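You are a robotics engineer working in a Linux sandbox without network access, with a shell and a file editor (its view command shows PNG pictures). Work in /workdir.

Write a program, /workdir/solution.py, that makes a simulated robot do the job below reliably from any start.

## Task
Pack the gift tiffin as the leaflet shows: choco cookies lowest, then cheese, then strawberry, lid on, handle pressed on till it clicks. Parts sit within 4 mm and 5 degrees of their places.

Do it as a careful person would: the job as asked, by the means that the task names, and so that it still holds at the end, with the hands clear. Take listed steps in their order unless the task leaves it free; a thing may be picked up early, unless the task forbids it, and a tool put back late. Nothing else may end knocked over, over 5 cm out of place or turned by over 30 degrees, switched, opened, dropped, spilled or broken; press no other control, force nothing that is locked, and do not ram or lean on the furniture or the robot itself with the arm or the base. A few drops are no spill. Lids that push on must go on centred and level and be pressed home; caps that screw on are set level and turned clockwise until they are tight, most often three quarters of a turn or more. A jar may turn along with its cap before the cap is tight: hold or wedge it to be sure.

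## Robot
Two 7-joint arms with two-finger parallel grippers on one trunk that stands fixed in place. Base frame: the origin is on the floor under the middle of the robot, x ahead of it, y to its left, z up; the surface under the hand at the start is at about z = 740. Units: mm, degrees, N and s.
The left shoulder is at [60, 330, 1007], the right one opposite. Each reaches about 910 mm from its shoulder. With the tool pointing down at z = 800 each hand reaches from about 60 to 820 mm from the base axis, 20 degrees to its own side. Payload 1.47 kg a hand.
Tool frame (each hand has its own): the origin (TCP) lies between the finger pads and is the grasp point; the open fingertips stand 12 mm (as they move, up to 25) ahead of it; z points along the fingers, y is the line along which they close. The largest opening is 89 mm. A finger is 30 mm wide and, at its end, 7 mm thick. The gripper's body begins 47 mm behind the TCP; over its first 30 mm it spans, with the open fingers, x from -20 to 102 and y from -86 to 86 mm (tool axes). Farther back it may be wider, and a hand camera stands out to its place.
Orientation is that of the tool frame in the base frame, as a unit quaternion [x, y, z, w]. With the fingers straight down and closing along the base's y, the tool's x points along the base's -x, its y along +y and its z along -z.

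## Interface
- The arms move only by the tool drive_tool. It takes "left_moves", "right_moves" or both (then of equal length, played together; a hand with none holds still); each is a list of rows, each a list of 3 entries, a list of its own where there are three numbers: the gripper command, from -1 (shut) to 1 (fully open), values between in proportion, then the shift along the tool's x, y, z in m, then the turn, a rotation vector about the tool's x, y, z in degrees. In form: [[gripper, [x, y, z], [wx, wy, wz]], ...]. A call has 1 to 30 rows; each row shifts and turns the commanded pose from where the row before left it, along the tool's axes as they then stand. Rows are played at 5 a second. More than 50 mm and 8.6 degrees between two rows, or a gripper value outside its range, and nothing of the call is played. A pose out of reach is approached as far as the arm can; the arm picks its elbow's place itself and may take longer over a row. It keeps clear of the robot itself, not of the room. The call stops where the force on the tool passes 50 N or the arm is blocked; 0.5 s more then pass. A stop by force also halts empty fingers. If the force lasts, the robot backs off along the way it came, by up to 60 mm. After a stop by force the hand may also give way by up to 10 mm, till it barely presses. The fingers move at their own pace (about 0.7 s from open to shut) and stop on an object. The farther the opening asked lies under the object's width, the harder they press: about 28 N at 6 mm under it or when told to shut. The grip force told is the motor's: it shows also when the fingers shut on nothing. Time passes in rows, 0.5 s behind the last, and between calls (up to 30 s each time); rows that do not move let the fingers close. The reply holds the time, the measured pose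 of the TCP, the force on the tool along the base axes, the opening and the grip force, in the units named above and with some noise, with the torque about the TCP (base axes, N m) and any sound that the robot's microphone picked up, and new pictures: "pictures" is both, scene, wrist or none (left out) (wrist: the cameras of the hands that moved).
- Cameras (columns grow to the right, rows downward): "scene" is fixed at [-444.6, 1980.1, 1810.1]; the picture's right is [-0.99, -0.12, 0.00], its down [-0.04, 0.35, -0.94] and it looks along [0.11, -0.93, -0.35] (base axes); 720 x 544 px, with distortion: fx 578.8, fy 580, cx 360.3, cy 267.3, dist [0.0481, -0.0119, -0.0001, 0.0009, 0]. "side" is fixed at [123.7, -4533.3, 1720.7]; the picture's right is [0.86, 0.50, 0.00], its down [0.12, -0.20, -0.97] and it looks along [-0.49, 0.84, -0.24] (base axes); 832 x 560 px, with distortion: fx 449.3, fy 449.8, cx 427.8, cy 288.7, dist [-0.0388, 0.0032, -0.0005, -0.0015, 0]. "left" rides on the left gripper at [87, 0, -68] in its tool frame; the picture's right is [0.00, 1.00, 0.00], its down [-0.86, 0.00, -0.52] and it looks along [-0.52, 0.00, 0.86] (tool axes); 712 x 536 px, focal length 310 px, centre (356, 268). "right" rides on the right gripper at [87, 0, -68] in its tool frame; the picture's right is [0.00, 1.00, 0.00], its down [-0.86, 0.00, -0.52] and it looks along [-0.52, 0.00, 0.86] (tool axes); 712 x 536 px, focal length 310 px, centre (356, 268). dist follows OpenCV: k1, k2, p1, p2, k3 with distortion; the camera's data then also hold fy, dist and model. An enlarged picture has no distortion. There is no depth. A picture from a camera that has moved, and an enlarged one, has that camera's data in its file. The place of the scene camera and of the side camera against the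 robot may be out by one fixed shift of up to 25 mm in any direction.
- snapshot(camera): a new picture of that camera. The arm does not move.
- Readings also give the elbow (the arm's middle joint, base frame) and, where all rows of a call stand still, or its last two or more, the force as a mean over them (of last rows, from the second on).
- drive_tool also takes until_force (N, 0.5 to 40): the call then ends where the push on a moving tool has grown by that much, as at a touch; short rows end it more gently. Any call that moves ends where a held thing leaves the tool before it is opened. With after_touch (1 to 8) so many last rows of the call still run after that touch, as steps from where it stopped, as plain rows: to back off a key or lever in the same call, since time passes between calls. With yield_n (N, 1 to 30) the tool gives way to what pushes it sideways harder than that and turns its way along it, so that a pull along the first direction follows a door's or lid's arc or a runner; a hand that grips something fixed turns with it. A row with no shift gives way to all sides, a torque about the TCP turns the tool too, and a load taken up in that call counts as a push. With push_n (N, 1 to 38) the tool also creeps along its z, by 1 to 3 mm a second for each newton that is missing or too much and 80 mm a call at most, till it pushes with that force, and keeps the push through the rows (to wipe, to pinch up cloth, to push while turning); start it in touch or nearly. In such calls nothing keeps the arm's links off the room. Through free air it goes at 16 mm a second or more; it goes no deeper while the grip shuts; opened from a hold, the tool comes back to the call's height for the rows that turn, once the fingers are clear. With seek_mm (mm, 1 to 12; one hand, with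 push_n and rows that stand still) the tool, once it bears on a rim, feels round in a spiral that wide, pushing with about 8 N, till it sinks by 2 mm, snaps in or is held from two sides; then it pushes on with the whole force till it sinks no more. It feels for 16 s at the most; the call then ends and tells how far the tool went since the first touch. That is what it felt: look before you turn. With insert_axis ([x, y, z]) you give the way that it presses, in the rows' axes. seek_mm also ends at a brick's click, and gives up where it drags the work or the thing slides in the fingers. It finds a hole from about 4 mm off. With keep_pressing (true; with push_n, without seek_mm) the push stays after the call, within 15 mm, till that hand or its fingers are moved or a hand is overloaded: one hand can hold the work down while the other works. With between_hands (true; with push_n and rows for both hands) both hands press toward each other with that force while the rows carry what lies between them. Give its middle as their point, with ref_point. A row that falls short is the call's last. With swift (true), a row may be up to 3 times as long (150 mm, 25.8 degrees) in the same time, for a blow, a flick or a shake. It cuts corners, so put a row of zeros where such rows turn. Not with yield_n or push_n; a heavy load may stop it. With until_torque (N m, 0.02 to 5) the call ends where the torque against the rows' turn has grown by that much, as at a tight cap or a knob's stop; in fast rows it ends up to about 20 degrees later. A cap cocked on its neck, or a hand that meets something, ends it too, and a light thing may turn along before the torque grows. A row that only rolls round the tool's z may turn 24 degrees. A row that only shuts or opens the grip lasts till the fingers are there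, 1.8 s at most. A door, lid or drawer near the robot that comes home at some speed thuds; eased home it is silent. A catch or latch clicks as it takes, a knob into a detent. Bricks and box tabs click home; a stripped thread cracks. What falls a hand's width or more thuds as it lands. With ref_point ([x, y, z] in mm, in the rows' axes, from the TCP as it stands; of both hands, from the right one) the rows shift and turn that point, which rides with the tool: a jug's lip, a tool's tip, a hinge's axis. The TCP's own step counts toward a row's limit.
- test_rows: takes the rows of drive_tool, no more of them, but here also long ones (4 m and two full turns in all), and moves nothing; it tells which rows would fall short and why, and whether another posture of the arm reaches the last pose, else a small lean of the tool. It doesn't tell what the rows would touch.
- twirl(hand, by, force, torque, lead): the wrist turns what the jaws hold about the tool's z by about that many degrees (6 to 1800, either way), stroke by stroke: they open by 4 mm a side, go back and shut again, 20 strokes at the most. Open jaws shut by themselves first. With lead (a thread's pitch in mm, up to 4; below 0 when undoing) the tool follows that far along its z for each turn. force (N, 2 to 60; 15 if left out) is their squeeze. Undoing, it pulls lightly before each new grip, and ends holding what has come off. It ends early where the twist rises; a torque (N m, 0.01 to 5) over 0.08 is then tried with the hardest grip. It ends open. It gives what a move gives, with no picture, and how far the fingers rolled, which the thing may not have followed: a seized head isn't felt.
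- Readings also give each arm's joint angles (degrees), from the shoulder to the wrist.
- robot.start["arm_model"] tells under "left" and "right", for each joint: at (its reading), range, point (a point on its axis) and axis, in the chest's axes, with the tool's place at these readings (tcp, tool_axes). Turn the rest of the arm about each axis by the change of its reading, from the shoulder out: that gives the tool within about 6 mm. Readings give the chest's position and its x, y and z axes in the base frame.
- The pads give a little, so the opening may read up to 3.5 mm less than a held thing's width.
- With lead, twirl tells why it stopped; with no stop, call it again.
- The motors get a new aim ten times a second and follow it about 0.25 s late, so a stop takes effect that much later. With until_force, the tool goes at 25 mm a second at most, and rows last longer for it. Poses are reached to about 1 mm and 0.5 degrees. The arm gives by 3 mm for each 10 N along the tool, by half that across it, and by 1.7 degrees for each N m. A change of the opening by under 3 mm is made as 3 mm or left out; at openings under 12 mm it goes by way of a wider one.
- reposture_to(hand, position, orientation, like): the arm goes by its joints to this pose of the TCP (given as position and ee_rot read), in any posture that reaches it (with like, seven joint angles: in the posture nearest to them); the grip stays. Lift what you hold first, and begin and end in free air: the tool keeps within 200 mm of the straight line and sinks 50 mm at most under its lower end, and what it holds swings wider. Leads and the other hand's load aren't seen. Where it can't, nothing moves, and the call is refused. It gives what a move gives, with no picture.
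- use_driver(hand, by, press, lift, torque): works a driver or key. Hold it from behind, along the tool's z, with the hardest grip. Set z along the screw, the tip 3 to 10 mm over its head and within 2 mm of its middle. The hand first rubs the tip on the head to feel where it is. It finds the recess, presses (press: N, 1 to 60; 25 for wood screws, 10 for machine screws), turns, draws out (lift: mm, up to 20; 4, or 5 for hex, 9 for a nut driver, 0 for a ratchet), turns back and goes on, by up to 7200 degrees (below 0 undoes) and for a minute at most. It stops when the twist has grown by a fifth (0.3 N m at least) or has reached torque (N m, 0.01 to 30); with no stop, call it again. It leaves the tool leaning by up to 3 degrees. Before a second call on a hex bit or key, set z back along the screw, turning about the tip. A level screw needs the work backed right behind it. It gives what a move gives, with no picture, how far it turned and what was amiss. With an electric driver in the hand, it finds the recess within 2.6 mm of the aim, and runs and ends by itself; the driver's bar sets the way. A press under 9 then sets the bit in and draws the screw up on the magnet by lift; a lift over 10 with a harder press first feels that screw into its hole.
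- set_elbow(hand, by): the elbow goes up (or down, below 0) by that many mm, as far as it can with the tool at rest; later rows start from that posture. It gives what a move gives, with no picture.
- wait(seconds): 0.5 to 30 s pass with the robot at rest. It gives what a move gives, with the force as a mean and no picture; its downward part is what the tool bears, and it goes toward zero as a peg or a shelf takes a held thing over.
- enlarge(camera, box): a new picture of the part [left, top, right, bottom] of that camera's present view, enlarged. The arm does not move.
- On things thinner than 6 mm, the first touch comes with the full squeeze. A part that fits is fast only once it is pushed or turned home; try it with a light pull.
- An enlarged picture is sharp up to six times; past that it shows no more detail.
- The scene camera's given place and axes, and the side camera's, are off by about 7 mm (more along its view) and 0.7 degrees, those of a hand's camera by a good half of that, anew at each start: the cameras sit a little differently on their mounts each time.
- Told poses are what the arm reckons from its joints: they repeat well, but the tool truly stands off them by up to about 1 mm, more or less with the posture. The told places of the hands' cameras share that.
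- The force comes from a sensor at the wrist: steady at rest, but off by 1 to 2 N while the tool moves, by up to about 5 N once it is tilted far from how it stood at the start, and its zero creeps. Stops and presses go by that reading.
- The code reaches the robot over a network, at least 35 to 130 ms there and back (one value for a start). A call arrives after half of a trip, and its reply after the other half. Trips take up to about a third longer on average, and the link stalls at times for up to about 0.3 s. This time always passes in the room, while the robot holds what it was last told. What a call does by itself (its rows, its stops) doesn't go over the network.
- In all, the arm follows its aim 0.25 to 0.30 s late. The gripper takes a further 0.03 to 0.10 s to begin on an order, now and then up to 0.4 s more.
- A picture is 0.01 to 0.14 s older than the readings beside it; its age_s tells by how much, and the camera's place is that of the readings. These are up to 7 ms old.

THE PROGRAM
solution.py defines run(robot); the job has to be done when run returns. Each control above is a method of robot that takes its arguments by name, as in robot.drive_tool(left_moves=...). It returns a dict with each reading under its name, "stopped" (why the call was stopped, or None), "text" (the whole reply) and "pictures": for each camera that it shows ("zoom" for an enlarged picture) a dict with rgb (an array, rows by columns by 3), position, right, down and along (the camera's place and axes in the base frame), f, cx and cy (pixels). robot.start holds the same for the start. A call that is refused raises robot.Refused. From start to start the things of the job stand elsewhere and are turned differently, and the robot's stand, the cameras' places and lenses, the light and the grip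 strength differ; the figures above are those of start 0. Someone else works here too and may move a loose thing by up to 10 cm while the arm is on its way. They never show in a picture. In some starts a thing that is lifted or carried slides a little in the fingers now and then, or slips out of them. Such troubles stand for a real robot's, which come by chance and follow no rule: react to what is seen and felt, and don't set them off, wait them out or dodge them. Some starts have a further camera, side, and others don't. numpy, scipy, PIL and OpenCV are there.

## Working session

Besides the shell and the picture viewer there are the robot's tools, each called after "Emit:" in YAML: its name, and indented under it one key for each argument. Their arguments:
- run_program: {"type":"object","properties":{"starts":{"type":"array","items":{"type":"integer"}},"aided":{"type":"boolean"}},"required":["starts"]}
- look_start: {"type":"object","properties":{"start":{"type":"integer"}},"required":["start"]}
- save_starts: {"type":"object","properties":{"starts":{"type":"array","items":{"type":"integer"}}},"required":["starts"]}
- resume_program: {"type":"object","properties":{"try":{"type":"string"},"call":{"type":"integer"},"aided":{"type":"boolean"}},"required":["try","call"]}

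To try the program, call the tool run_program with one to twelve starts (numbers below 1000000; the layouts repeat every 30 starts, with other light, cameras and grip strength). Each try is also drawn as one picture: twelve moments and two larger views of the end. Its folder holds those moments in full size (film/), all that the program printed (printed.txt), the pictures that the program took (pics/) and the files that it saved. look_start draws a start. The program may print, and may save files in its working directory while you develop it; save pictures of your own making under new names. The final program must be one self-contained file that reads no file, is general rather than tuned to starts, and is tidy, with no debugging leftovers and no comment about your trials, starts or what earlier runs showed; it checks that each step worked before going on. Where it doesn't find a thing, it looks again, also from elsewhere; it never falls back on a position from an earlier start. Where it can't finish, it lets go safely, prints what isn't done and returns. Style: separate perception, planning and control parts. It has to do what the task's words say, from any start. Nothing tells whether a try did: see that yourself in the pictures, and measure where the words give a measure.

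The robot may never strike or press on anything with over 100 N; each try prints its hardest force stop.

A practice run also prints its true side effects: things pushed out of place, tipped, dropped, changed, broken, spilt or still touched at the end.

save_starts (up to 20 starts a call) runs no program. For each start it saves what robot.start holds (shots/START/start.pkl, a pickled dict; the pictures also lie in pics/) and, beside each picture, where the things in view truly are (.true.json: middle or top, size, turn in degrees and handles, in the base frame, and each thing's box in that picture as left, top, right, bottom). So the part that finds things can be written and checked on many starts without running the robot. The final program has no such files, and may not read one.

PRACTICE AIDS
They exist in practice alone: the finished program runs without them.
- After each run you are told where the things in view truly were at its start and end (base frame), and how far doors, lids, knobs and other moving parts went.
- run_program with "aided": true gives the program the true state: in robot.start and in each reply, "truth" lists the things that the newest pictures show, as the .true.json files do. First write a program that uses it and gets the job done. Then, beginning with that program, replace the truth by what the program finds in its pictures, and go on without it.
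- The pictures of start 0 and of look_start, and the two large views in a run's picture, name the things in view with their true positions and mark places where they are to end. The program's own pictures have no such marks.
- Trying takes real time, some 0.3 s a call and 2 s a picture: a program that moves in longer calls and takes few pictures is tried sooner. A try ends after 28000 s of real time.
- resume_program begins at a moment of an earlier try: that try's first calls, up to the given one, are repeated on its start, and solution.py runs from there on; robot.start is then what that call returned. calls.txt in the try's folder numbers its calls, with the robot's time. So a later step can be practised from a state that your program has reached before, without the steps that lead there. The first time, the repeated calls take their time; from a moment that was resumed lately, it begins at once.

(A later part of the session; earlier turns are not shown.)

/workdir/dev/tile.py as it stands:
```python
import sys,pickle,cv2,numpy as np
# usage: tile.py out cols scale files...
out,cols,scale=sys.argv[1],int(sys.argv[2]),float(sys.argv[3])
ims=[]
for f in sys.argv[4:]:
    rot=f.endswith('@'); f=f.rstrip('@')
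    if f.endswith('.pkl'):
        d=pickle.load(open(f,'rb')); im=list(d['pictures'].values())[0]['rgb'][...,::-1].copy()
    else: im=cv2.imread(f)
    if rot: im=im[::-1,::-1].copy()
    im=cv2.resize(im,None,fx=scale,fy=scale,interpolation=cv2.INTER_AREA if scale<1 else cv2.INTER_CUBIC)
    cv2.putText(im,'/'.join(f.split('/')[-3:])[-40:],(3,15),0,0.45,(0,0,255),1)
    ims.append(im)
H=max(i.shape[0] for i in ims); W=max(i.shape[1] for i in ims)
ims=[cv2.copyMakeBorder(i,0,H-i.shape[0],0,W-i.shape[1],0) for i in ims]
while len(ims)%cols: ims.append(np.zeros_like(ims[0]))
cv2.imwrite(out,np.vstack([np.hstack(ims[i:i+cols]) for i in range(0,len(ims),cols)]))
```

```bash
cd /workdir/dev; cat src/6_job.py; cat rec.py; cat lg.sh
```

```text
# ======================================================================================
# The job
# ======================================================================================

STEPS_PER_PART = 24


class Packer:
    def __init__(self, robot):
        self.rig, self.scene = Rig(robot), Scene()
        self.hand = self.part = self.held = None    # who holds what, and its pose in the tool

    # ---- Getting about and looking ----------------------------------------------------

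    def load(self, hand):
        if hand != self.hand:
            return np.zeros((0, 3))
        return transform(self.held, self.part.shape.points)

    def route(self, hand, goal):
        """Waypoints to a goal: up, over everything on the table, and down."""
        start = self.rig.aim[hand]
        height = max(travel_height(pose, self.load(hand)) for pose in (start, goal))
        between = track(hand, start, goal, wrist_roll(hand, start), 30)[0]
        if any(clearance(at_height(pose, height - 45), FULL_OPENING, self.scene.leaflet) < 30
               for pose in between[1:-1]):
            height += 70
        return [drawn_in(hand, at_height(pose, max(height, pose[2, 3]))) for pose in (start, goal)] + [goal]

    def travel(self, hand, goal):
        """Takes a hand to a pose in free air, after the other hand has made way."""
        idle = other_hand(hand)
        if distance(self.rig.aim[idle], PARKED[idle]) > 20:
            self.rig.glide({idle: self.route(idle, PARKED[idle])})
        self.rig.glide({hand: self.route(hand, goal)}, 30 if hand == self.hand else 45)
        self.rig.raise_elbow(hand)

    def hover(self, hand, pose):
        return drawn_in(hand, at_height(pose, travel_height(pose, self.load(hand))))

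    def look(self, hand, at=None):
        view = self.rig.look(hand, at)
        if hand == self.hand:
            view.hide(transform(view.tool, self.load(hand)))
        return view

    def look_from_side(self, points):
        """The right hand's view of points at the carrier, as a list; empty if it doesn't show it."""
        rig, carrier = self.rig, self.scene.carrier
        if distance(rig.aim['right'], watch_post(carrier)) > 20:
            rig.glide({'right': self.route('right', watch_post(carrier))}, 45)
        view = rig.look('right', np.vstack([points, carrier.points]))
        view.hide_boxes(rig.pose('left'), [*finger_boxes(rig.opening('left')), *BODY_BOXES])
        return [view] if anchor(view, carrier) else []

    def survey(self):
        """Calibrates the hand cameras and finds all things."""
        rig, scene, pictures = self.rig, self.scene, []
        rig.glide({hand: [at_height(pose, max(1080, pose[2, 3]))] for hand, pose in rig.aim.items()})
        for poses in SURVEY:
            rig.glide({hand: [pose] for hand, pose in poses.items()})
            pictures += [(rig.robot.snapshot(camera=hand)['pictures'][hand], hand) for hand in HANDS]
        rig.mounts, spots = calibrate([View(*shot, FULL_OPENING, np.eye(4)) for shot in pictures])
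        for hand, mount in rig.mounts.items():
            rig.mounts[hand] = trim_mount(mount, [View(*shot, FULL_OPENING, mount)
                                                  for shot in pictures if shot[1] == hand])
        views = [View(picture, hand, FULL_OPENING, rig.mounts[hand]) for picture, hand in pictures]
        scene.leaflet = find_leaflet(spots)
        missing = [thing for thing in scene.on_table if not scene.locate(thing, views, anywhere=True)]
        for thing in missing:
            if thing is not scene.rest:
                self.hunt(thing)

    def hunt(self, thing):
        """Looks for a thing from above its last place, then from all over the table."""
        places = LOOKOUTS if thing.pose is None else [thing.place[:2], *LOOKOUTS]
        for x, y in places:
            hand, views = 'left' if y > -60 else 'right', []
            for side in (-70, 70):
                self.travel(hand, lookout(hand, (x, y + side)))
                views.append(self.look(hand))
            self.scene.refresh(views, but=thing)
            if self.scene.locate(thing, views, anywhere=True):
                return
        raise Trouble(f'the {thing.name} could not be found')

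    def sight_carrier(self):
        """Measures the carrier from above, also if it has been moved."""
        hand, carrier = self.hand or 'left', self.scene.carrier
        for _ in range(4):
            before = carrier.pose
            view = self.look_down(hand)
            if not self.scene.follow(carrier, [view]):
                self.hunt(carrier)
            elif distance(before, carrier.pose) < 10:
                carrier.pose = measure_rods(carrier.shape, view, carrier.pose).pose
                carrier.sure = True
                return
        raise Trouble('the carrier could not be measured')

    def look_down(self, hand):
        carrier, roll = self.scene.carrier, np.clip(wrist_roll(hand, self.rig.aim[hand]), -130, 130)
        yaw = heading(carrier.place - SHOULDERS[hand]) + roll
        goal = viewpoint(hand, yaw, carrier, self.load(hand))
        if distance(goal, self.rig.aim[hand]) > 25:
            self.travel(hand, goal)
        return self.look(hand, carrier.points)

    # ---- Taking a part ----------------------------------------------------------------

    def holds(self, hand, shape):
        least, most = grip_for(shape).width
        return least < self.rig.opening(hand) < most

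    def check_load(self, further_views=()):
        """Measures how the part sits in the fingers, and gives the view of what lies beyond it."""
        if not self.holds(self.hand, self.part.shape):
            raise Trouble(f'the {self.part.name} left the fingers')
        view = self.rig.look(self.hand)
        fit = measure_held(self.part.shape, [view, *further_views], self.held)
        if fit.score < 0.8:
            raise Trouble(f'the {self.part.name} did not show in the fingers')
        self.held = fit.pose
        view.hide(transform(view.tool, self.load(self.hand)))
        return view

    def pick(self, hand, part, for_handover=False):
        """Takes a part up, unless it turns out to have been moved, so that plans must change."""
        rig, scene, grip = self.rig, self.scene, grip_for(part.shape)
        grasp = choose_grasp(hand, part, scene, for_handover)
        rig.asked[hand] = FULL_OPENING
        self.travel(hand, self.hover(hand, grasp))
        views, before = [self.look(hand)], part.pose
        scene.refresh(views, but=part)
        part.sure = scene.follow(part, views)
        planned, grasp = grasp, choose_grasp(hand, part, scene, for_handover)
        if not part.sure or grasp is None or distance(part.pose, before) > 15:
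            return
        if distance(grasp, planned) > 15 or np.linalg.norm(turn_of(inverse(grasp) @ planned)) > 5:
            self.travel(hand, self.hover(hand, grasp))
        relation = inverse(part.pose) @ grasp
        rig.asked[hand], part.sure = grip.ready, False
        if rig.feel(hand, grasp @ shift(z=-75), grasp @ shift(z=-45), step=10):
            raise Trouble(f'something was in the way of the {part.name}')
        if not scene.follow(part, [self.look(hand)]) or distance(part.pose @ relation, grasp) > 6:
            raise Trouble(f'the {part.name} had moved')
        grasp = part.pose @ relation
        if rig.feel(hand, grasp @ shift(z=-35), grasp, force=4, step=3):
            raise Trouble(f'the fingers did not get down around the {part.name}')
        rig.grip(hand, grip.hold)
        if not self.holds(hand, part.shape):
            raise Trouble(f'the fingers missed the {part.name}')
        self.hand, self.part, self.held = hand, part, inverse(relation)
        scene.on_table.remove(part)
        rig.glide({hand: [shift(z=70) @ grasp]}, 12)
        self.check_load()

    def drop_load(self):
        """Notes that the part is no longer held and has to be looked at."""
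        self.part.pose, self.part.sure = self.rig.pose(self.hand) @ self.held, False
        self.scene.on_table.append(self.part)
        self.hand = None

    def let_go(self, opening):
        """Opens the fingers and draws them up off the part."""
        hand, rig = self.hand, self.rig
        width = rig.opening(hand)
        for more in (0, 3.2):
            rig.grip(hand, opening + more)
            if rig.opening(hand) > width + 1:
                break
        else:
            rig.grip(hand, grip_for(self.part.shape).hold)
            raise Trouble(f'the fingers had no room to let go of the {self.part.name}')
        self.drop_load()
        if rig.feel(hand, rig.aim[hand] @ shift(z=-40), force=6):
            raise Trouble(f'the fingers caught on leaving the {self.part.name}')

    def lay_down(self, taker):
        """Sets the held part on a free spot of the table."""
        hand, rig = self.hand, self.rig
        for _ in range(3):
            pose = choose_laydown(hand, self.part, self.held, self.scene, taker)
            if distance(self.hover(hand, pose), rig.aim[hand]) < 10:
                break
            self.travel(hand, self.hover(hand, pose))
            self.scene.refresh([self.check_load()])
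        self.travel(hand, self.hover(hand, pose))
        if rig.feel(hand, shift(z=70) @ pose, shift(z=8) @ pose, step=10):
            raise Trouble(f'the spot for the {self.part.name} was not free')
        rig.feel(hand, shift(z=-3) @ pose, force=2.5, step=1)
        self.let_go(grip_for(self.part.shape).ready)

    def hand_over(self):
        """Passes the handle from the right hand to the left, which then holds it upright."""
        rig, grip = self.rig, grip_for(HANDLE)
        rig.asked['left'] = 38
        self.travel('right', plan_handover(self.held)[0])
        standoff = plan_handover(self.held)[1] @ shift(z=-70)
        rig.glide({'left': [shift(y=120) @ standoff, standoff]})
        self.check_load()
        giver, taker = plan_handover(self.held)
        rig.glide({'right': [giver], 'left': [taker @ shift(z=-50)]})
        if rig.feel('left', taker, step=4):
            raise Trouble('the left hand did not get around the handle')
        rig.grip('left', grip.hold)
        if not self.holds('left', HANDLE):
            raise Trouble('the left hand missed the handle')
        self.hand, self.held = 'left', inverse(rig.pose('left')) @ rig.pose('right') @ self.held
        self.held[1, 3] = 0
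        rig.grip('right', grip.release)
        rig.glide({'right': [giver @ shift(z=-90)]}, 15)
        rig.glide({'right': [shift(y=-120) @ rig.aim['right'], PARKED['right']]})
        rig.glide({'left': [HANDOVER @ hand_pose((0, 0, 20), 0)]}, 20)

    def fetch(self, part):
        """Picks a part with a hand that can bring it further, else with any that can take it."""
        scene, is_handle = self.scene, part.shape is HANDLE
        options = {hand: choose_grasp(hand, part, scene) for hand in HANDS}
        able = [hand for hand in HANDS if options[hand] is not None]
        if is_handle and choose_grasp('right', part, scene, True) is not None:
            return self.pick('right', part, True)
        for hand in able:
            if choose_seating(hand, part, inverse(options[hand]) @ part.pose, scene) is not None:
                return self.pick(hand, part)
        if not able:
            part.sure = False
            raise Trouble(f'no hand can get at the {part.name}')
        self.pick(able[0], part)
        if self.hand:
            self.lay_down('right' if is_handle else 'left')

    # ---- Seating a part ---------------------------------------------------------------

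    def line_up(self):
        """Brings the held part right above its seat, and gives the hand's pose at the seat."""
        hand, part, rig, scene = self.hand, self.part, self.rig, self.scene
        carrier = scene.carrier
        for _ in range(6):
            if not carrier.sure:
                self.sight_carrier()
            pose = choose_seating(hand, part, self.held, scene)
            if pose is None:
                self.lay_down('right' if part.shape is HANDLE else 'left')
                raise Trouble(f'the {part.name} had to be taken anew')
            above = at_height(pose, TABLE + ROD_TOP + 15 - (self.load(hand) @ pose[2, :3]).min())
            if distance(above, rig.aim[hand]) > 30:
                self.travel(hand, self.hover(hand, pose))
            rig.glide({hand: [above]}, 10)
            end_on = part.shape is HANDLE
            side_views = self.look_from_side(transform(above, self.load(hand))) if end_on else []
            fit = fit_shape(carrier.shape, [self.check_load(side_views)], carrier.pose)
            carrier.sure = fit.in_sight < 0.15 or (fit.main > 0.4 and distance(fit.pose, carrier.pose) < 4)
            goal = nearest_turned(seatings(part, self.held, scene), pose)
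            if carrier.sure and distance(goal, pose) < 4 and tilt_of(inverse(goal) @ pose) < 3:
                return goal
        raise Trouble('the carrier could not be lined up with')

    def lower(self, pose, stages, slack, force=4):
        """Goes down to a seat in stages of (height above it, step); it must be met within slack."""
        hand, rig, trim = self.hand, self.rig, np.zeros(2)
        rig.glide({hand: [at_height(pose, rig.aim[hand][2, 3] - 3)]}, 5)
        self.scene.carrier.sure = False
        for height, step in stages:
            if rig.feel(hand, shift(*trim, height) @ pose, force=force, step=step):
                break
            trim = np.clip(trim + (pose - rig.pose(hand))[:2, 3], -1.2, 1.2)
        gap = rig.pose(hand)[2, 3] - pose[2, 3]
        if slack < gap < 15 and self.part.shape is not HANDLE:
            before = self.held
            self.check_load()
            gap -= (self.held - before)[2, 3]
        if gap > slack:
            raise Trouble(f'the {self.part.name} stopped {gap:.0f} mm above the seat')
        return gap

    def seat(self):
        hand, part, rig = self.hand, self.part, self.rig
        pose = self.line_up()
        if part.shape is TIN:
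            tips = TABLE + ROD_TOP - self.scene.seat_of(part)[2, 3] - EAR_TOP
            self.lower(pose, [(tips + 22, 5), (tips + 12, 3), (tips - 2, 1.5), (8, 5), (-6, 1)], 3)
        elif part.shape is LID:
            gap = self.lower(pose, [(22, 5), (10, 3), (-4, 1)], LID_PLUG + 2)
            rig.press(hand, 38 if gap > 2.5 else 10)
        elif part.shape is HANDLE:
            rig.clicks = 0
            self.lower(pose, [(SOCKET_DEPTH + 7, 2), (SOCKET_DEPTH + 2, 2), (-4, 1)], 7, 7)
            rig.press(hand, 18)
        else:
            self.lower(pose, [(34, 5), (22, 4), (8, 4), (-5, 0.8)], 5)
        self.let_go(grip_for(part.shape).release)
        if part.shape is HANDLE and not rig.clicks:
            top = hand_pose(part.place + (GRIP_RADIUS + fingertip(0)) * Z, yaw_and_lean(pose)[0])
            rig.grip(hand, 0)
            rig.feel(hand, shift(z=8) @ top, shift(z=-6) @ top, step=1)
            rig.press(hand, 43)
            rig.glide({hand: [shift(z=30) @ top]}, 5)

    # ---- Checking and carrying on -----------------------------------------------------

    def find(self, part):
        """Sees where a part has got to: first at its seat if it was near it, then elsewhere."""
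        home = self.scene.seat_of(part)
        if np.linalg.norm(part.place[:2] - home[:2, 3]) < 30:
            view = self.look_down('left')
            views = [view, *self.look_from_side(part.points)] if part.shape is HANDLE else [view]
            fit = best_fit(part.shape, views, [home], (5, 5, 1, 1, 1, 5), hops=8)
            part.sure = fit.good
            if fit.good:
                part.pose = fit.pose
        if not part.sure:
            self.hunt(part)
            part.sure = True

    def recover(self, part):
        """Draws the hands up out of the work after a mishap."""
        rig, release = self.rig, grip_for(part.shape).release
        rig.wait(0.5)
        if self.hand and not self.holds(self.hand, part.shape):
            self.drop_load()
        for hand in HANDS:
            if hand != self.hand and rig.asked[hand] < release:
                rig.grip(hand, release)
            clear = self.hover(hand, rig.aim[hand])
            if clear[2, 3] > rig.aim[hand][2, 3] + 5:
                rig.glide({hand: [clear]}, 10)

    def install(self, part):
        """Works on a part, step by step, till it is seen in its seat."""
        for _ in range(STEPS_PER_PART):
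            try:
                if self.hand == 'right' and part.shape is HANDLE:
                    self.hand_over()
                elif self.hand:
                    self.seat()
                elif not part.sure:
                    self.find(part)
                elif is_seated(part, self.scene):
                    return self.scene.note_packed(part)
                elif not self.scene.carrier.sure:
                    self.sight_carrier()
                else:
                    self.fetch(part)
            except Trouble:
                self.recover(part)
        raise Trouble(f'the {part.name} could not be put in place')

    def pack(self):
        scene = self.scene
        self.survey()
        scene.carrier.sure = False
        for part in [*itertools.chain(*zip(scene.tins, scene.cookies)), scene.lid, scene.handle]:
            self.install(part)
        self.rig.glide({hand: [at_height(self.rig.aim[hand], 1080), PARKED[hand]] for hand in HANDS})


def run(robot):
    Packer(robot).pack()


# ---- practice recorder (development builds only) ----
import pickle as _pickle, time as _time, traceback as _tb, sys as _sys
np.set_printoptions(suppress=True, precision=1, linewidth=200)
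_log = open('log.txt', 'w', buffering=1)
def _p(*a): print(*a, file=_log)
class _Rec:
    n = 0; truth = None; rig = None
    def __init__(s, r):
        s.r, s.start, s.Refused = r, r.start, r.Refused
        s.f = open('rec.pkl', 'wb'); _pickle.dump(('start', {}, r.start), s.f)
    def __getattr__(s, name):
        def call(**k):
            _Rec.n += 1
            try: rep = getattr(s.r, name)(**k)
            except s.Refused as e:
                _pickle.dump((name, k, 'REFUSED ' + str(e)), s.f); _p('!', _Rec.n, name, 'REFUSED', e); raise
            _pickle.dump((name, k, rep), s.f); s.f.flush()
            if rep.get('truth'): _Rec.truth = rep['truth'] + [t for t in _Rec.truth or [] if t['name'] not in [u['name'] for u in rep['truth']]]
            if 'left_position' in rep:
                heard = [l for l in rep['text'].splitlines() if l.startswith('heard')]
                st = rep['stopped'] or ''; st = 'TOUCH' if 'as was asked' in st else 'LEFT-TOOL' if 'left the tool' in st else st[:120]
                for h in HANDS:
                    if h + '_moves' in k or k.get('hand') == h or (name == 'wait' and h == 'left'):
                        e = inverse(_Rec.rig.aim[h]) @ make_pose(rep[h + '_position'], Rotation.from_quat(rep[h + '_ee_rot']).as_rotvec(degrees=True))
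                        _p('!' if heard or st not in ('', 'TOUCH') else '+' if st or name != 'drive_tool' else '.', '%d t%.0f %s %s n%d' % (_Rec.n, rep['time'], name[:5], h[0], len(k.get(h + '_moves', []))), np.array(rep[h + '_position']), 'e', rep[h + '_position'] - _Rec.rig.aim[h][:3, 3], '%.1f' % np.linalg.norm(turn_of(e)), 'F', np.array(rep[h + '_wrist_force']), 'w', rep[h + '_grip_width'], rep[h + '_gripper_force'], st, *heard, '| q', np.round(rep[h + '_joint angles']).astype(int), 'el', round(rep[h + '_elbow'][2]))
            return rep
        return call
_ri = Rig.__init__
def _init(self, r): _ri(self, r); _Rec.rig = self
Rig.__init__ = _init
_N = {FRAME: 'frame', TIN: 'enamel tin', LIDDED_STACK: 'frame', **dict.fromkeys(STACKS, 'frame'), LID: 'lid', HANDLE: 'carrying', REST: 'rest', **{v: k for k, v in COOKIES.items()}}
def _terr(S, pose):
    ts = [t for t in _Rec.truth or [] if _N.get(S, '?') in t['name']]
    if not ts: return ''
    c = transform(pose, np.array([0, 0, {HANDLE: -24.5, FRAME: 80.5, TIN: 22.5, LIDDED_STACK: 80.5, **dict.fromkeys(STACKS, 80.5), LID: 16.5}.get(S, 14)]))
    t = min(ts, key=lambda t: np.linalg.norm(c - t['centre']))
    dy = (heading(pose[:3, 0]) - t['yaw'] + 90) % 180 - 90 if S in (TIN, LIDDED_STACK, *STACKS, FRAME, HANDLE, REST) else 0
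    return 'ERR %s yaw %.1f tilt %.1f/%d' % (c - t['centre'], dy, tilt_of(pose), t['tilt'])
def _draw(view, shape, pose, name):
    im = view.rgb.copy()
    p, a, o, t, seen, g = trace_edges(view, placed(pose, shape.outline), 1.2)
    for u, tt, ss in zip(view.project(p), t, seen & ~shape.hidden_from(transform(inverse(pose), view.eye))):
        if ss: cv2.circle(im, tuple((u * 16).astype(int)), 18, (255, 0, 0) if tt > 0.5 else (0, 0, 255), -1, cv2.LINE_AA, 4)
    cv2.imwrite(f'o{_Rec.n:03d}_{name}.jpg', im[..., ::-1])
_fs = lambda f: '%.2f %.2f vis %.2f hue %.2f' % (f.main, f.details, f.in_sight, f.hue_error)
_fit = fit_shape
def fit_shape(shape, views, guess, *a, **k):
    f = _fit(shape, views, guess, *a, **k); who = _sys._getframe(1).f_code.co_name
    if who not in ('best_fit', '<genexpr>', 'find_shape', 'refresh', 'find_toppled', 'trim_mount', 'measure_held'):
        _p('+', _Rec.n, 'fit', who, _N.get(shape), _fs(f), 'moved', (f.pose - guess)[:3, 3], _terr(FRAME if who == 'measure_rods' else shape, f.pose)); _draw(views[0], shape, f.pose, who)
    return f
_bf = best_fit
def best_fit(shape, views, guesses, *a, **k):
    f = _bf(shape, views, guesses, *a, **k); who = _sys._getframe(1).f_code.co_name
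    if who not in ('measure_held', 'find_shape', 'find_toppled'):
        _p('+', _Rec.n, 'best', who, _N.get(shape), _fs(f), 'moved', (f.pose - guesses[0])[:3, 3], 'tilt %.1f' % tilt_of(f.pose), _terr(shape, f.pose)); _draw(views[0], shape, f.pose, who)
    return f
_mh = measure_held
def measure_held(shape, views, expected, *a, **k):
    f = _mh(shape, views, expected, *a, **k); dl = shift(z=-14) @ f.pose @ inverse(expected) @ shift(z=14); P = views[0].tool @ f.pose
    _p('!' if np.abs(dl[:3, 3]).max() > 2.5 or np.abs(turn_of(dl)).max() > 3.5 or f.score < 1.2 else '+', _Rec.n, 'held', _N[shape], _fs(f), 'slid', dl[:3, 3], turn_of(dl), _terr(shape, P))
    for i, v in enumerate(views): _draw(v, shape, P, 'held%d' % i)
    return f
_loc = Scene.locate
def _locate(self, thing, views, *a, **k):
    b = thing.pose; r = _loc(self, thing, views, *a, **k)
    _p('!' if b is not None or not r else '.', _Rec.n, 'locate', thing.name, r, _sys._getframe(1).f_code.co_name, *([thing.place, 'moved %.0f' % distance(b, thing.pose) if b is not None else '', _terr(thing.shape, thing.pose)] if r else []))
    if b is not None: _draw(views[0], thing.shape, thing.pose, 'locate')
    return r
Scene.locate = _locate
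def _wrap(n):
    f = getattr(Packer, n)
    def g(self, *a, **k):
        _p('>' if n in ('pick', 'seat', 'hand_over', 'recover') else '!', _Rec.n, n, *[x.name if isinstance(x, Thing) else x for x in a if isinstance(x, (str, Thing, bool))])
        return f(self, *a, **k)
    setattr(Packer, n, g)
for _n in ('pick', 'hunt', 'lay_down', 'hand_over', 'seat', 'recover', 'nudge', 'set_upright'):
    if hasattr(Packer, _n): _wrap(_n)
def _ti(self, *a): _p('!', _Rec.n, 'TROUBLE', *a); Exception.__init__(self, *a)
Trouble.__init__ = _ti
_run = run
def run(robot):
    t = _time.process_time()
    try: _run(_Rec(robot))
    except Exception: _p('!', _tb.format_exc()); print(_tb.format_exc().splitlines()[-1][-90:])
    _pickle.dump(_Rec.rig.mounts, open('mounts.pkl', 'wb'))
    print('cpu', round(_time.process_time() - t))
#!/bin/bash
# lg.sh RUN START [classes] [from] [to]
for d in /workdir/runs/$(printf %03d $1)_start$2; do echo "== $(basename $d)"; awk -v c="${3:-!}" -v a=${4:-0} -v b=${5:-99999} 'index(c,$1)&&length($1)==1&&$2+0>=a&&$2+0<=b' $d/log.txt | sed 's/| q.*//; s/  */ /g; s/\[ /[/g; s/ \]/]/g' | cut -c1-200; done
```

```bash
cd /workdir/dev; ./lg.sh 14 38 '!>+.' 135 175; ls ../runs/014_start38 | head -80
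```

```text
== 014_start38
. 135 t337 drive l n4 [510.4 274.8 871.4] e [0. 0. 0.] 0.0 F [-0.1 0.1 0.] w 15.8 0.1 
. 136 t340 drive l n11 [510.5 274.7 911.3] e [0.2 0. -0.1] 0.1 F [-0.2 0.2 -0.1] w 15.8 0.1 
. 137 t342 drive l n7 [499. 233.4 1047.4] e [-0.1 -0.5 -0.3] 0.2 F [0. -0.1 0.] w 15.8 0.1 
+ 138 best find enamel tin 0.96 0.87 vis 1.00 hue 0.02 moved [-0.5 0.5 0.3] tilt 0.3 ERR [-1.7 0.2 -0.2] yaw 0.3 tilt 0.3/0
+ 139 fit follow frame 0.95 0.85 vis 1.00 hue 0.02 moved [-0.3 0.5 -0.] ERR [-1.5 1.1 0.5] yaw 0.4 tilt 0.0/0
+ 139 fit measure_rods None 0.88 0.88 vis 1.00 hue 0.38 moved [0.3 -0.4 -0.] ERR [-1.2 0.7 0.5] yaw 0.4 tilt 0.0/0
> 139 pick left strawberry cookies
. 140 t348 drive l n22 [243.3 123.1 984.5] e [-0.1 -0. -0.5] 0.2 F [0. 0. -0.1] w 88.8 0.1 
+ 141 t350 set_e l n0 [243.3 123.2 984.4] e [-0.1 0.1 -0.5] 0.1 F [-0.1 0.4 -0.1] w 88.8 0.0 
+ 142 fit follow strawberry 0.93 0.87 vis 0.68 hue 0.03 moved [1.4 1.2 -0.] ERR [-0.2 1.3 0.] yaw 0.0 tilt 0.0/0
. 143 t358 drive l n20 [244.6 125. 814.] e [-0.2 0.7 0.4] 0.3 F [0.1 0.4 -0.1] w 69.6 0.1 
+ 144 fit follow strawberry 0.83 0.95 vis 0.63 hue 0.05 moved [-0.4 -0.5 -0.] ERR [-0.6 0.8 0.] yaw 0.0 tilt 0.0/0
. 145 t362 drive l n18 [243.7 124.2 768.5] e [-0.7 0.4 -0.1] 0.3 F [-0.1 0.2 0.3] w 69.6 0.0 
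. 146 t364 drive l n4 [243.7 124.1 768.7] e [-0.7 0.3 0.1] 0.2 F [-0.1 0.3 0.3] w 53.5 8.1 
. 147 t366 drive l n8 [244.2 124.2 839.] e [-0.2 0.4 0.4] 0.2 F [-0.2 0.3 -0.5] w 53.5 7.9 
+ 148 held strawberry 0.92 0.94 vis 0.38 hue 0.02 slid [1.3 -0. -0.1] [0. -0. -0.] ERR [-0.6 0. 0.7] yaw 0.0 tilt 0.0/0
> 148 seat
. 149 t373 drive l n25 [553. 268.3 985.] e [-0.3 -0.2 0.] 0.1 F [-0.1 0.9 0.2] w 53.5 7.8 
. 150 t375 drive l n7 [553.3 268.1 944.7] e [0. -0.4 0.3] 0.2 F [0.2 0.4 -0.4] w 53.5 8.0 
+ 151 held strawberry 0.93 0.96 vis 0.38 hue 0.02 slid [-0.1 -0. 0.3] [0. 0. -0.] ERR [-0.3 -0. -0.1] yaw 0.0 tilt 0.6/0
+ 151 fit line_up frame 0.90 0.85 vis 0.68 hue 0.04 moved [-0.6 -0.4 0.] ERR [-1.8 0.2 0.5] yaw 0.2 tilt 0.0/0
. 152 t377 drive l n3 [552.7 268.9 942.] e [-0.6 0.3 0.5] 0.2 F [0.1 0.3 -0.4] w 53.5 7.9 
. 153 t380 drive l n11 [552.9 269. 898.3] e [-0.4 0.4 0.1] 0.2 F [0. 0.1 -0.1] w 53.5 8.0 
. 154 t382 drive l n6 [553.1 268.7 886.9] e [-0.6 0.5 0.7] 0.2 F [0. 0.2 -0.2] w 53.5 8.4 
. 155 t384 drive l n6 [553.4 268.4 872.5] e [-0.5 0.4 0.3] 0.2 F [0.2 0.5 -0.4] w 53.5 8.0 
+ 156 t387 drive l n19 [553.7 268.4 864.4] e [-0.2 0.2 5.2] 0.2 F [0. 0.3 0.7] w 53.5 7.8 TOUCH 
. 157 t388 drive l n4 [553.4 268.5 864.6] e [-0.3 0.1 0.2] 0.4 F [-0.3 0.3 0.9] w 53.5 8.7 
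. 158 t390 drive l n4 [553.4 268.5 864.5] e [-0.2 0.1 0.] 0.3 F [-0.3 0.4 -0.1] w 56.4 0.0 
. 159 t393 drive l n11 [553.9 268.3 903.3] e [0.4 -0.2 -1.2] 0.2 F [-0.1 0.4 -1.4] w 56.4 0.0 
. 160 t395 drive l n8 [491.6 252.7 1054.9] e [1. -0.7 -1.2] 0.4 F [0.1 0.4 -1.3] w 56.4 0.1 
+ 161 best find strawberry 0.25 0.62 vis 0.78 hue 1.46 moved [-1.8 3.7 -1.] tilt 0.8 ERR [59. 21.5 -191.5] yaw 0.0 tilt 0.8/1
! 161 hunt strawberry cookies
. 162 t399 drive l n15 [516. 208.6 1046.8] e [-0. -1. -0.4] 0.5 F [0.2 0.5 -1.5] w 56.4 0.1 
+ 163 t401 set_e l n0 [515.8 208.2 1046.1] e [-0.2 -1.1 -1.] 0.3 F [0.1 -0.1 -1.2] w 56.4 0.1 
. 165 t403 drive l n7 [515.4 338. 1046.5] e [0.7 -0.8 -0.7] 0.2 F [0.2 0.4 -1.3] w 56.4 0.1 
! 166 locate carrier False refresh
! 166 locate strawberry cookies False hunt
. 167 t406 drive l n9 [394.1 194.3 1046.9] e [0.6 -0.5 -0.3] 0.2 F [0. 0. -1.4] w 56.4 0.0 
. 169 t408 drive l n7 [390.6 320.9 1047.2] e [-0.1 -0.2 -0.] 0.4 F [0.1 0.1 -1.4] w 56.4 0.1 
! 170 locate carrier False refresh
! 170 locate strawberry cookies False hunt
. 171 t412 drive l n11 [379.7 560. 1099.5] e [-0.3 0. -0.5] 0.3 F [-0.3 0.2 -1.3] w 56.4 0.0 
. 172 t416 drive r n19 [390.6 -276.5 1046.9] e [-0.6 -0.2 -0.3] 0.2 F [0.3 0. -0.9] w 88.8 0.1 
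. 174 t419 drive r n7 [394.4 -148.3 1047.2] e [-1. 0.4 -0.] 0.3 F [0.1 0. -0.9] w 88.8 0.1 
! 175 locate strawberry cookies False hunt
calls.txt
film
film.png
log.txt
mounts.pkl
o019_follow.jpg
o019_measure_rods.jpg
o021_follow.jpg
o023_follow.jpg
o027_held0.jpg
o030_held0.jpg
o030_line_up.jpg
o040_find.jpg
o041_follow.jpg
o041_measure_rods.jpg
o043_follow.jpg
o045_follow.jpg
o049_held0.jpg
o052_held0.jpg
o052_line_up.jpg
o061_find.jpg
o062_follow.jpg
o062_measure_rods.jpg
o064_follow.jpg
o066_follow.jpg
o070_held0.jpg
o073_held0.jpg
o073_line_up.jpg
o083_find.jpg
o084_follow.jpg
o084_measure_rods.jpg
o086_follow.jpg
o088_follow.jpg
o088_locate.jpg
o095_locate.jpg
o098_follow.jpg
o100_follow.jpg
o104_held0.jpg
o107_held0.jpg
o107_line_up.jpg
o116_find.jpg
o117_follow.jpg
o117_measure_rods.jpg
o119_follow.jpg
o121_follow.jpg
o125_held0.jpg
o128_held0.jpg
o128_line_up.jpg
o138_find.jpg
o139_follow.jpg
o139_measure_rods.jpg
o142_follow.jpg
o144_follow.jpg
o148_held0.jpg
o151_held0.jpg
o151_line_up.jpg
o161_find.jpg
o166_locate.jpg
o170_locate.jpg
o175_locate.jpg
o180_locate.jpg
o184_locate.jpg
o189_locate.jpg
o194_locate.jpg
o197_find.jpg
o201_locate.jpg
o205_locate.jpg
o210_locate.jpg
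o215_locate.jpg
o219_locate.jpg
o224_locate.jpg
o229_locate.jpg
o232_find.jpg
o236_locate.jpg
o240_locate.jpg
o245_locate.jpg
o250_locate.jpg
o254_locate.jpg
o259_locate.jpg
o264_locate.jpg
```

```bash
cd /workdir/dev; ./lg.sh 14 37 '!>+.' 180 235; for s in 39 40 41 42 43 44; do ./lg.sh 14 $s '!' | grep -v "False \(hunt\|refresh\)"; done
```

```text
== 014_start37
. 180 t431 drive l n3 [447.9 8.7 910.4] e [1.1 -1.1 5.3] 0.3 F [-1. 1.5 9.3] w 20.9 27.7 
. 181 t432 drive l n4 [447.9 8.7 910.4] e [0. 0. 0.] 0.0 F [0.1 0.7 0.8] w 20.9 27.8 
. 182 t434 drive l n4 [447.9 8.7 910.4] e [0. -0. 0.] 0.0 F [0.4 0.5 0.5] w 34.6 0.1 
. 183 t437 drive l n11 [447.8 8.7 950.3] e [0.1 0.1 -0.1] 0.0 F [0.1 0.6 0.2] w 34.6 0.1 
. 184 t439 drive l n7 [457.9 73.5 1056.] e [-0. 0.1 -0.1] 0.3 F [-0.3 0.3 0.7] w 34.6 0.0 
+ 185 best find lid 0.99 0.96 vis 1.00 hue 0.01 moved [0. -0.6 0.7] tilt 0.3 ERR [0.1 -0.7 0.2] yaw 0.0 tilt 0.3/0
+ 186 fit follow frame 0.97 0.79 vis 1.00 hue 0.02 moved [-0. -0.5 0.] ERR [-0.8 -1.7 0.5] yaw -0.1 tilt 0.0/0
+ 186 fit measure_rods None 0.91 0.91 vis 1.00 hue 0.72 moved [0.7 0.4 0.] ERR [-0.2 -1.3 0.5] yaw -0.4 tilt 0.0/0
> 186 pick right handle True
. 187 t444 drive l n17 [379.1 560.3 1099.8] e [-0.9 0.3 -0.2] 0.3 F [0. 0.3 0.3] w 34.6 0.1 
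. 188 t446 drive r n10 [517.3 -353.5 984.5] e [-0.6 0.7 -0.5] 0.1 F [-0.6 -0.3 -0.5] w 88.9 0.1 
+ 189 fit follow carrying 0.74 0.79 vis 1.00 hue 0.05 moved [-0.8 -0. 0.2] ERR [0.4 -0.3 -0.3] yaw -0.2 tilt 90.1/90
. 190 t455 drive r n19 [517.5 -364.2 816.2] e [-0.5 -0.5 -0.4] 0.2 F [-0.8 -0.4 -0.4] w 30.0 0.1 
+ 191 fit follow carrying 0.68 0.84 vis 1.00 hue 0.29 moved [0.3 0.7 -0.5] ERR [0.8 0.5 -0.9] yaw -0.2 tilt 89.7/90
. 192 t459 drive r n18 [516. -353.9 771.9] e [-1.5 -0.4 -0.4] 0.3 F [-0.8 -0.4 -0.5] w 30.0 0.2 
. 193 t461 drive r n4 [516. -353.9 772.] e [-1.5 -0.4 -0.3] 0.3 F [-1. -0.5 -0.5] w 17.9 27.9 
. 194 t463 drive r n8 [516.9 -353.6 842.] e [-0.6 -0.1 -0.3] 0.2 F [-0.6 -0.3 -1.2] w 17.9 28.4 
+ 195 held carrying 0.96 0.91 vis 0.33 hue 0.55 slid [0.8 0.6 -0.7] [1. -0.9 0.] ERR [0.2 -0.8 1.2] yaw -0.2 tilt 90.6/90
> 195 hand_over
. 196 t470 drive r n30 [427.2 -133.7 1018.2] e [-0.6 0.1 -0.7] 0.2 F [-1.1 -1.5 -1.3] w 17.9 27.5 
. 197 t473 drive r n8 [409.5 -90. 1025.6] e [-0.4 -0.2 0.5] 0.2 F [-1.1 -1. -1.1] w 17.9 28.3 
+ 198 t474 set_e r n0 [409.2 -89.8 1025.2] e [-0.6 0.1 -0.1] 0.1 F [-1.1 -1. -1.] w 17.9 28.1 
. 199 t478 drive l n18 [475.4 -29.5 1057.2] e [-0.7 -0.4 0.9] 0.2 F [0.1 0. 0.5] w 38.4 0.1 
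+ 200 held carrying 0.84 0.85 vis 0.38 hue 0.05 slid [-0.1 -0. 0.4] [0.2 0.8 0.] ERR [-0.4 0. 0.9] yaw 0.5 tilt 56.8/56
. 201 t480 drive l n3 [469.7 -44.4 1045.7] e [-0.2 0.1 0.5] 0.2 F [-0.2 0.5 0.7] w 38.4 0.0 
. 201 t480 drive r n3 [409.2 -89.8 1025.4] e [-0.3 0.1 -0.1] 0.1 F [-1.1 -0.9 -1.2] w 17.9 28.1 
. 202 t484 drive l n15 [454.7 -83.6 1017.7] e [0.5 -0.4 0.] 0.2 F [0.3 0.3 0.2] w 38.4 0.0 
. 203 t486 drive l n4 [454.7 -83.5 1017.8] e [0.5 -0.3 0.1] 0.2 F [0.6 0.3 0.4] w 17.5 27.9 
. 204 t488 drive r n4 [409.3 -89.7 1025.4] e [-0.1 0.2 -0.] 0.1 F [-1.1 -0.9 -0.6] w 29.6 0.2 
. 205 t490 drive r n9 [390.1 -138.3 1099.7] e [-0.5 -0.8 0.2] 0.1 F [-0.9 -1. -0.7] w 29.6 0.0 
. 206 t497 drive r n30 [399.4 -503.4 1082.6] e [0.6 0.2 0.1] 0.3 F [-1.1 -1.1 -0.8] w 29.6 0.1 
. 207 t499 drive r n6 [400.2 -539.8 1080.] e [0.2 0.2 0.] 0.4 F [-1.2 -1.3 -0.8] w 29.6 0.0 
. 208 t501 drive l n9 [440.2 -90.6 1031.] e [0.2 -0.6 1.] 0.4 F [0.3 0.6 0.2] w 17.5 27.5 
> 208 seat
. 209 t504 drive l n13 [448.9 -2.7 1007.8] e [0.1 0. 0.1] 0.2 F [0.3 0.5 0.2] w 17.5 28.0 
. 210 t506 drive l n5 [449.3 -2.9 988.2] e [0.5 -0.2 0.5] 0.2 F [0.5 0.3 0.1] w 17.5 27.8 
. 211 t509 drive r n9 [424.4 -351. 1080.4] e [-0. 0.3 0.4] 0.1 F [-1.3 -1.3 -0.8] w 29.6 0.0 
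+ 212 fit anchor frame 0.59 0.64 vis 1.00 hue 0.34 moved [0.3 0.3 2.2] ERR [0.1 -1. 2.7] yaw -0.4 tilt 0.0/0
+ 212 fit measure_rods None 0.72 0.72 vis 1.00 hue 0.80 moved [-0.4 0. -0.] ERR [-0.2 -1. 2.7] yaw 0.2 tilt 0.0/0
! 213 held carrying 0.83 0.68 vis 0.16 hue 0.50 slid [-4.5 -0.4 7.9] [1.1 -3. -0.4] ERR [0.8 5.7 -6.1] yaw 0.0 tilt 3.3/1
+ 213 fit line_up frame 0.98 0.76 vis 0.69 hue 0.05 moved [-0.7 0.5 -0.] ERR [-0.8 -0.8 0.5] yaw 0.4 tilt 0.0/0
. 214 t511 drive l n3 [449.1 -6.1 995.7] e [0.3 -0. -0.1] 0.2 F [-0.3 0.4 -0.4] w 17.5 27.4 
+ 215 fit anchor frame 0.58 0.71 vis 1.00 hue 0.34 moved [0.4 0.9 2.1] ERR [0.3 -0.4 2.6] yaw -0.4 tilt 0.0/0
+ 215 fit measure_rods None 0.75 0.75 vis 1.00 hue 0.81 moved [0.1 -0. 0.] ERR [0.4 -0.4 2.6] yaw -0.4 tilt 0.0/0
+ 216 held carrying 0.80 0.70 vis 0.09 hue 0.59 slid [0.1 -0. -1.1] [-0.8 0.8 -0.] ERR [-0.2 5.1 -6.] yaw 0.4 tilt 1.2/3
+ 216 fit line_up frame 0.97 0.71 vis 0.66 hue 0.06 moved [-0.5 0.4 -0.] ERR [-0.7 -0.9 0.5] yaw 0.8 tilt 0.0/0
. 217 t514 drive l n3 [448.3 -6. 993.] e [-0.2 0.2 0.2] 0.2 F [0.2 0.6 -0.4] w 17.5 27.9 
. 218 t516 drive l n5 [448.7 -6.1 986.6] e [0.2 0.1 -0.4] 0.2 F [0.4 0.6 0.] w 17.5 28.2 
. 219 t517 drive l n5 [449. -6.1 982.2] e [0.6 0.3 0.2] 0.2 F [0.3 0.8 0.1] w 17.5 28.1 
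. 220 t522 drive l n23 [448.4 -8.1 961.] e [0.5 -1.6 -1.] 0.2 F [0.4 -2.6 0.9] w 17.5 27.6 
. 221 t524 drive l n3 [448.4 -8.5 958.7] e [0.3 -1. -1.3] 0.2 F [0.2 -0.8 0.8] w 17.5 27.8 
. 222 t525 drive l n3 [448.9 -8.5 956.4] e [0.8 -0.6 -1.6] 0.2 F [0.6 -0.2 -0.6] w 17.5 27.6 
. 223 t526 drive l n3 [448.9 -8.5 954.5] e [0.5 -0.6 -1.5] 0.2 F [0.3 0.2 0.1] w 17.5 27.8 
. 224 t528 drive l n3 [448.9 -8.7 953.2] e [0.4 -0.8 -0.8] 0.4 F [0.1 -0.1 2.2] w 17.5 28.3 
. 225 t529 drive l n3 [448.9 -9. 952.9] e [0.4 -1.1 0.9] 0.5 F [-0.3 -0.2 4.3] w 17.5 27.6 
. 226 t530 drive l n3 [449.3 -9.5 952.2] e [0.9 -1.5 2.2] 0.6 F [-0.2 -0.1 6.2] w 17.5 28.0 
. 227 t532 drive l n3 [449.2 -10.3 950.5] e [0.9 -2.3 2.5] 0.5 F [0.8 -1.1 6.8] w 17.5 28.1 
. 228 t533 drive l n3 [449.6 -11.1 949.3] e [0.9 -2.6 3.3] 0.5 F [0.4 -2.2 7.8] w 17.5 27.4 
. 229 t534 drive l n3 [450. -12. 947.9] e [1.2 -2.7 3.9] 0.4 F [0.2 -1.4 8.4] w 17.5 27.9 
. 230 t536 drive l n3 [449.8 -13.2 946.5] e [0.9 -3.3 4.5] 0.5 F [0.9 -1.8 8.7] w 17.5 27.8 
. 231 t537 drive l n3 [450. -14.1 945.1] e [0.7 -3.5 5.1] 0.4 F [-0.2 -2.1 10.1] w 17.5 27.6 
. 232 t538 drive l n3 [450.2 -14.2 945.] e [1. -2.7 7.] 0.4 F [-0.8 0. 13.4] w 17.5 28.3 
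. 233 t540 drive l n3 [450.3 -14.3 945.] e [1.4 -2.8 8.6] 0.4 F [-0.8 0.6 14.7] w 17.5 27.9 
. 234 t541 drive l n3 [450.7 -14.2 944.6] e [2.2 -3. 9.4] 0.4 F [-1.3 0.9 16.2] w 17.5 27.7 
. 235 t542 drive l n3 [450.6 -14. 944.5] e [2.6 -3.1 9.9] 0.6 F [-0.5 -0.2 17.1] w 17.5 27.8 
== 014_start39
! 30 held enamel tin 0.80 0.90 vis 0.63 hue 0.08 slid [1.9 0. 3.8] [0.2 -0.5 2.2] ERR [0. 1.1 -0.1] yaw -0.0 tilt 0.6/0
! 211 t463 drive l n3 [429.4 117.8 957.5] e [0. -1.8 5.3] 0.4 F [-2.9 -0.4 12.4] w 17.7 27.8 heard: snap 
== 014_start40
! 208 t462 drive l n3 [329.5 331.8 956.9] e [2.2 0. 8.5] 0.4 F [-2.9 0.9 16.4] w 17.7 28.1 heard: snap 
== 014_start41
! 17 locate choco cookies False survey
! 17 hunt choco cookies
! 27 locate tin True follow [575.8 525.3 740.] moved 97 ERR [0.8 0.3 0.5] yaw -1.2 tilt 0.0/0
! 27 TROUBLE the tin had moved
! 29 hunt tin
! 33 locate tin True hunt [575.2 525.1 740.] moved 1 ERR [0.2 0.1 0.5] yaw -0.3 tilt 0.0/0
! 238 t526 drive l n3 [429.9 262.1 978.] e [3.2 -0.6 12.3] 0.6 F [-1.3 -0.2 19.8] w 0.0 21.7 heard: snap 
== 014_start42
! 28 t69 drive l n17 [501.1 278.7 985.3] e [7.8 92.5 0.3] 6.4 F [0.3 0. 0.6] w 0.0 23.2 LEFT-TOOL heard: thud 
! 28 TROUBLE stopped in row 11 (left hand): the held thing left the tool; the commanded pose is now the measured one
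! 30 hunt tin
! 34 locate tin True hunt [518.9 371.6 740.] moved 210 ERR [-0.1 -1.4 0.5] yaw 0.0 tilt 0.0/0
! 45 held enamel tin 0.68 0.94 vis 0.65 hue 0.01 slid [1.3 0. 3.3] [-0. -0.3 1.6] ERR [-0.5 -0.8 0.6] yaw -0.2 tilt 0.3/0
! 221 t478 drive l n3 [479.3 228.8 957.5] e [0.5 0.1 6.] 0.4 F [-1.8 1.3 10.9] w 17.7 27.6 heard: snap 
== 014_start43
! 91 locate cheese cookies True follow [342.3 24.5 740.] moved 60 ERR [0.3 -0.5 0.] yaw 0.0 tilt 0.0/0
! 91 TROUBLE the cheese cookies had moved
! 93 hunt cheese cookies
! 97 locate cheese cookies True hunt [343. 25.3 740.] moved 1 ERR [1. 0.3 -0.] yaw 0.0 tilt 0.0/0
! 222 t500 drive l n3 [536.9 285.2 958.6] e [2.7 0. 9.8] 0.6 F [0. 0.7 15.] w 17.6 27.7 heard: snap 
== 014_start44
! 205 t452 drive l n3 [400.3 132.1 959.3] e [2. -1.6 8.6] 0.3 F [-2.3 1.1 15.] w 17.5 27.5 heard: snap 
```

```bash
cd /workdir/dev; R=../runs/014_start37; ls $R | grep -E "o21[0-9]"; python3 tile.py /tmp/a.png 2 1 $R/o213_held0.jpg $R/o213_held1.jpg $R/o216_held0.jpg $R/o216_held1.jpg; cat lib.py; cat rl.py; cat bh.py
```

```text
o212_anchor.jpg
o212_measure_rods.jpg
o213_held0.jpg
o213_held1.jpg
o213_line_up.jpg
o215_anchor.jpg
o215_measure_rods.jpg
o216_held0.jpg
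o216_held1.jpg
o216_line_up.jpg
import glob
exec(''.join(open(f).read() for f in sorted(glob.glob('/workdir/dev/src/[0-9]_*.py'))))
from common import *
from rl import *
from kin import Kin
import pickle,glob,sys,numpy as np
def load(run,s):
    out=[]
    with open(f'/workdir/runs/{run:03d}_start{s}/rec.pkl','rb') as f:
        while True:
            try: out.append(pickle.load(f))
            except EOFError: return out
def starts(run): return sorted(int(d.split('start')[1]) for d in glob.glob(f'/workdir/runs/{run:03d}_start*'))
from lib import *
import sys,os
def cases(runs):
    out=[]
    for run in runs:
      for s in starts(run):
        R=load(run,s); M=pickle.load(open(f'/workdir/runs/{run:03d}_start{s}/mounts.pkl','rb')); last=None
        for i,(n,k,r) in enumerate(R):
            if isinstance(r,str): continue
            if 'left_position' in r: last=r
            if n=='snapshot' and k['camera']=='left' and last['left_gripper_force']>4:
                w=last['left_grip_width']; v=View(r['pictures']['left'],'left',w,M['left'])
                t=min(r['truth'],key=lambda t:np.linalg.norm(t['centre']-v.tool[:3,3]-[0,0,-20]))
                out.append((run,s,i,r['pictures']['left'],w,M['left'],t))
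    return out
if __name__=='__main__':
  if not os.path.exists('held.pkl'): pickle.dump(cases([12,13]),open('held.pkl','wb'))
  C=pickle.load(open('held.pkl','rb')); E={}
  for run,s,i,p,w,M,t in C:
    v=View(p,'left',w,M); c=transform(inverse(v.tool),np.array(t['centre']))
    if 'enamel tin' in t['name']: S,h,key=TIN,22.5,'tin'; exp=shift(0,43.5*np.sign(c[1]),TIN_HEIGHT-27+fingertip(5))@FINGERS_DOWN
    elif 'cookie' in t['name']: key=t['name'].split()[0]; S,h=COOKIES[key],13.7; exp=shift(z=7+fingertip(53.5))@FINGERS_DOWN
    elif 'lid' in t['name']: S,h,key=LID,16.5,'lid'; exp=shift(z=42.5)@FINGERS_DOWN
    else: continue
    if key not in sys.argv[1]: continue
    exp=shift(z=.7)@exp
    if len(sys.argv)>2:
        g=np.random.default_rng(i); exp=shift(z=14)@make_pose((0 if S is TIN else g.uniform(-5,5),0,g.uniform(-7,7)),g.uniform(-6,6)*Y*(S in (TIN,LID)))@shift(z=-14)@exp
    f=measure_held(S,[v],exp); e=transform(f.pose,h*Z)-c; P=v.tool@f.pose
    row=np.r_[e,wrap(2*(heading(P[:,0])-t['yaw']))/2*(S is TIN),tilt_of(P)-t['tilt'],f.main,f.details]
    E.setdefault(key,[]).append(row)
    if np.abs(row[:5]).max()>2: print(run,s,i,key,row,'true-nominal',c-transform(exp,h*Z))
  for k,A in E.items(): print(k,len(A),np.mean(A,0),np.std(A,0),np.min(A,0)[-2:])
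```

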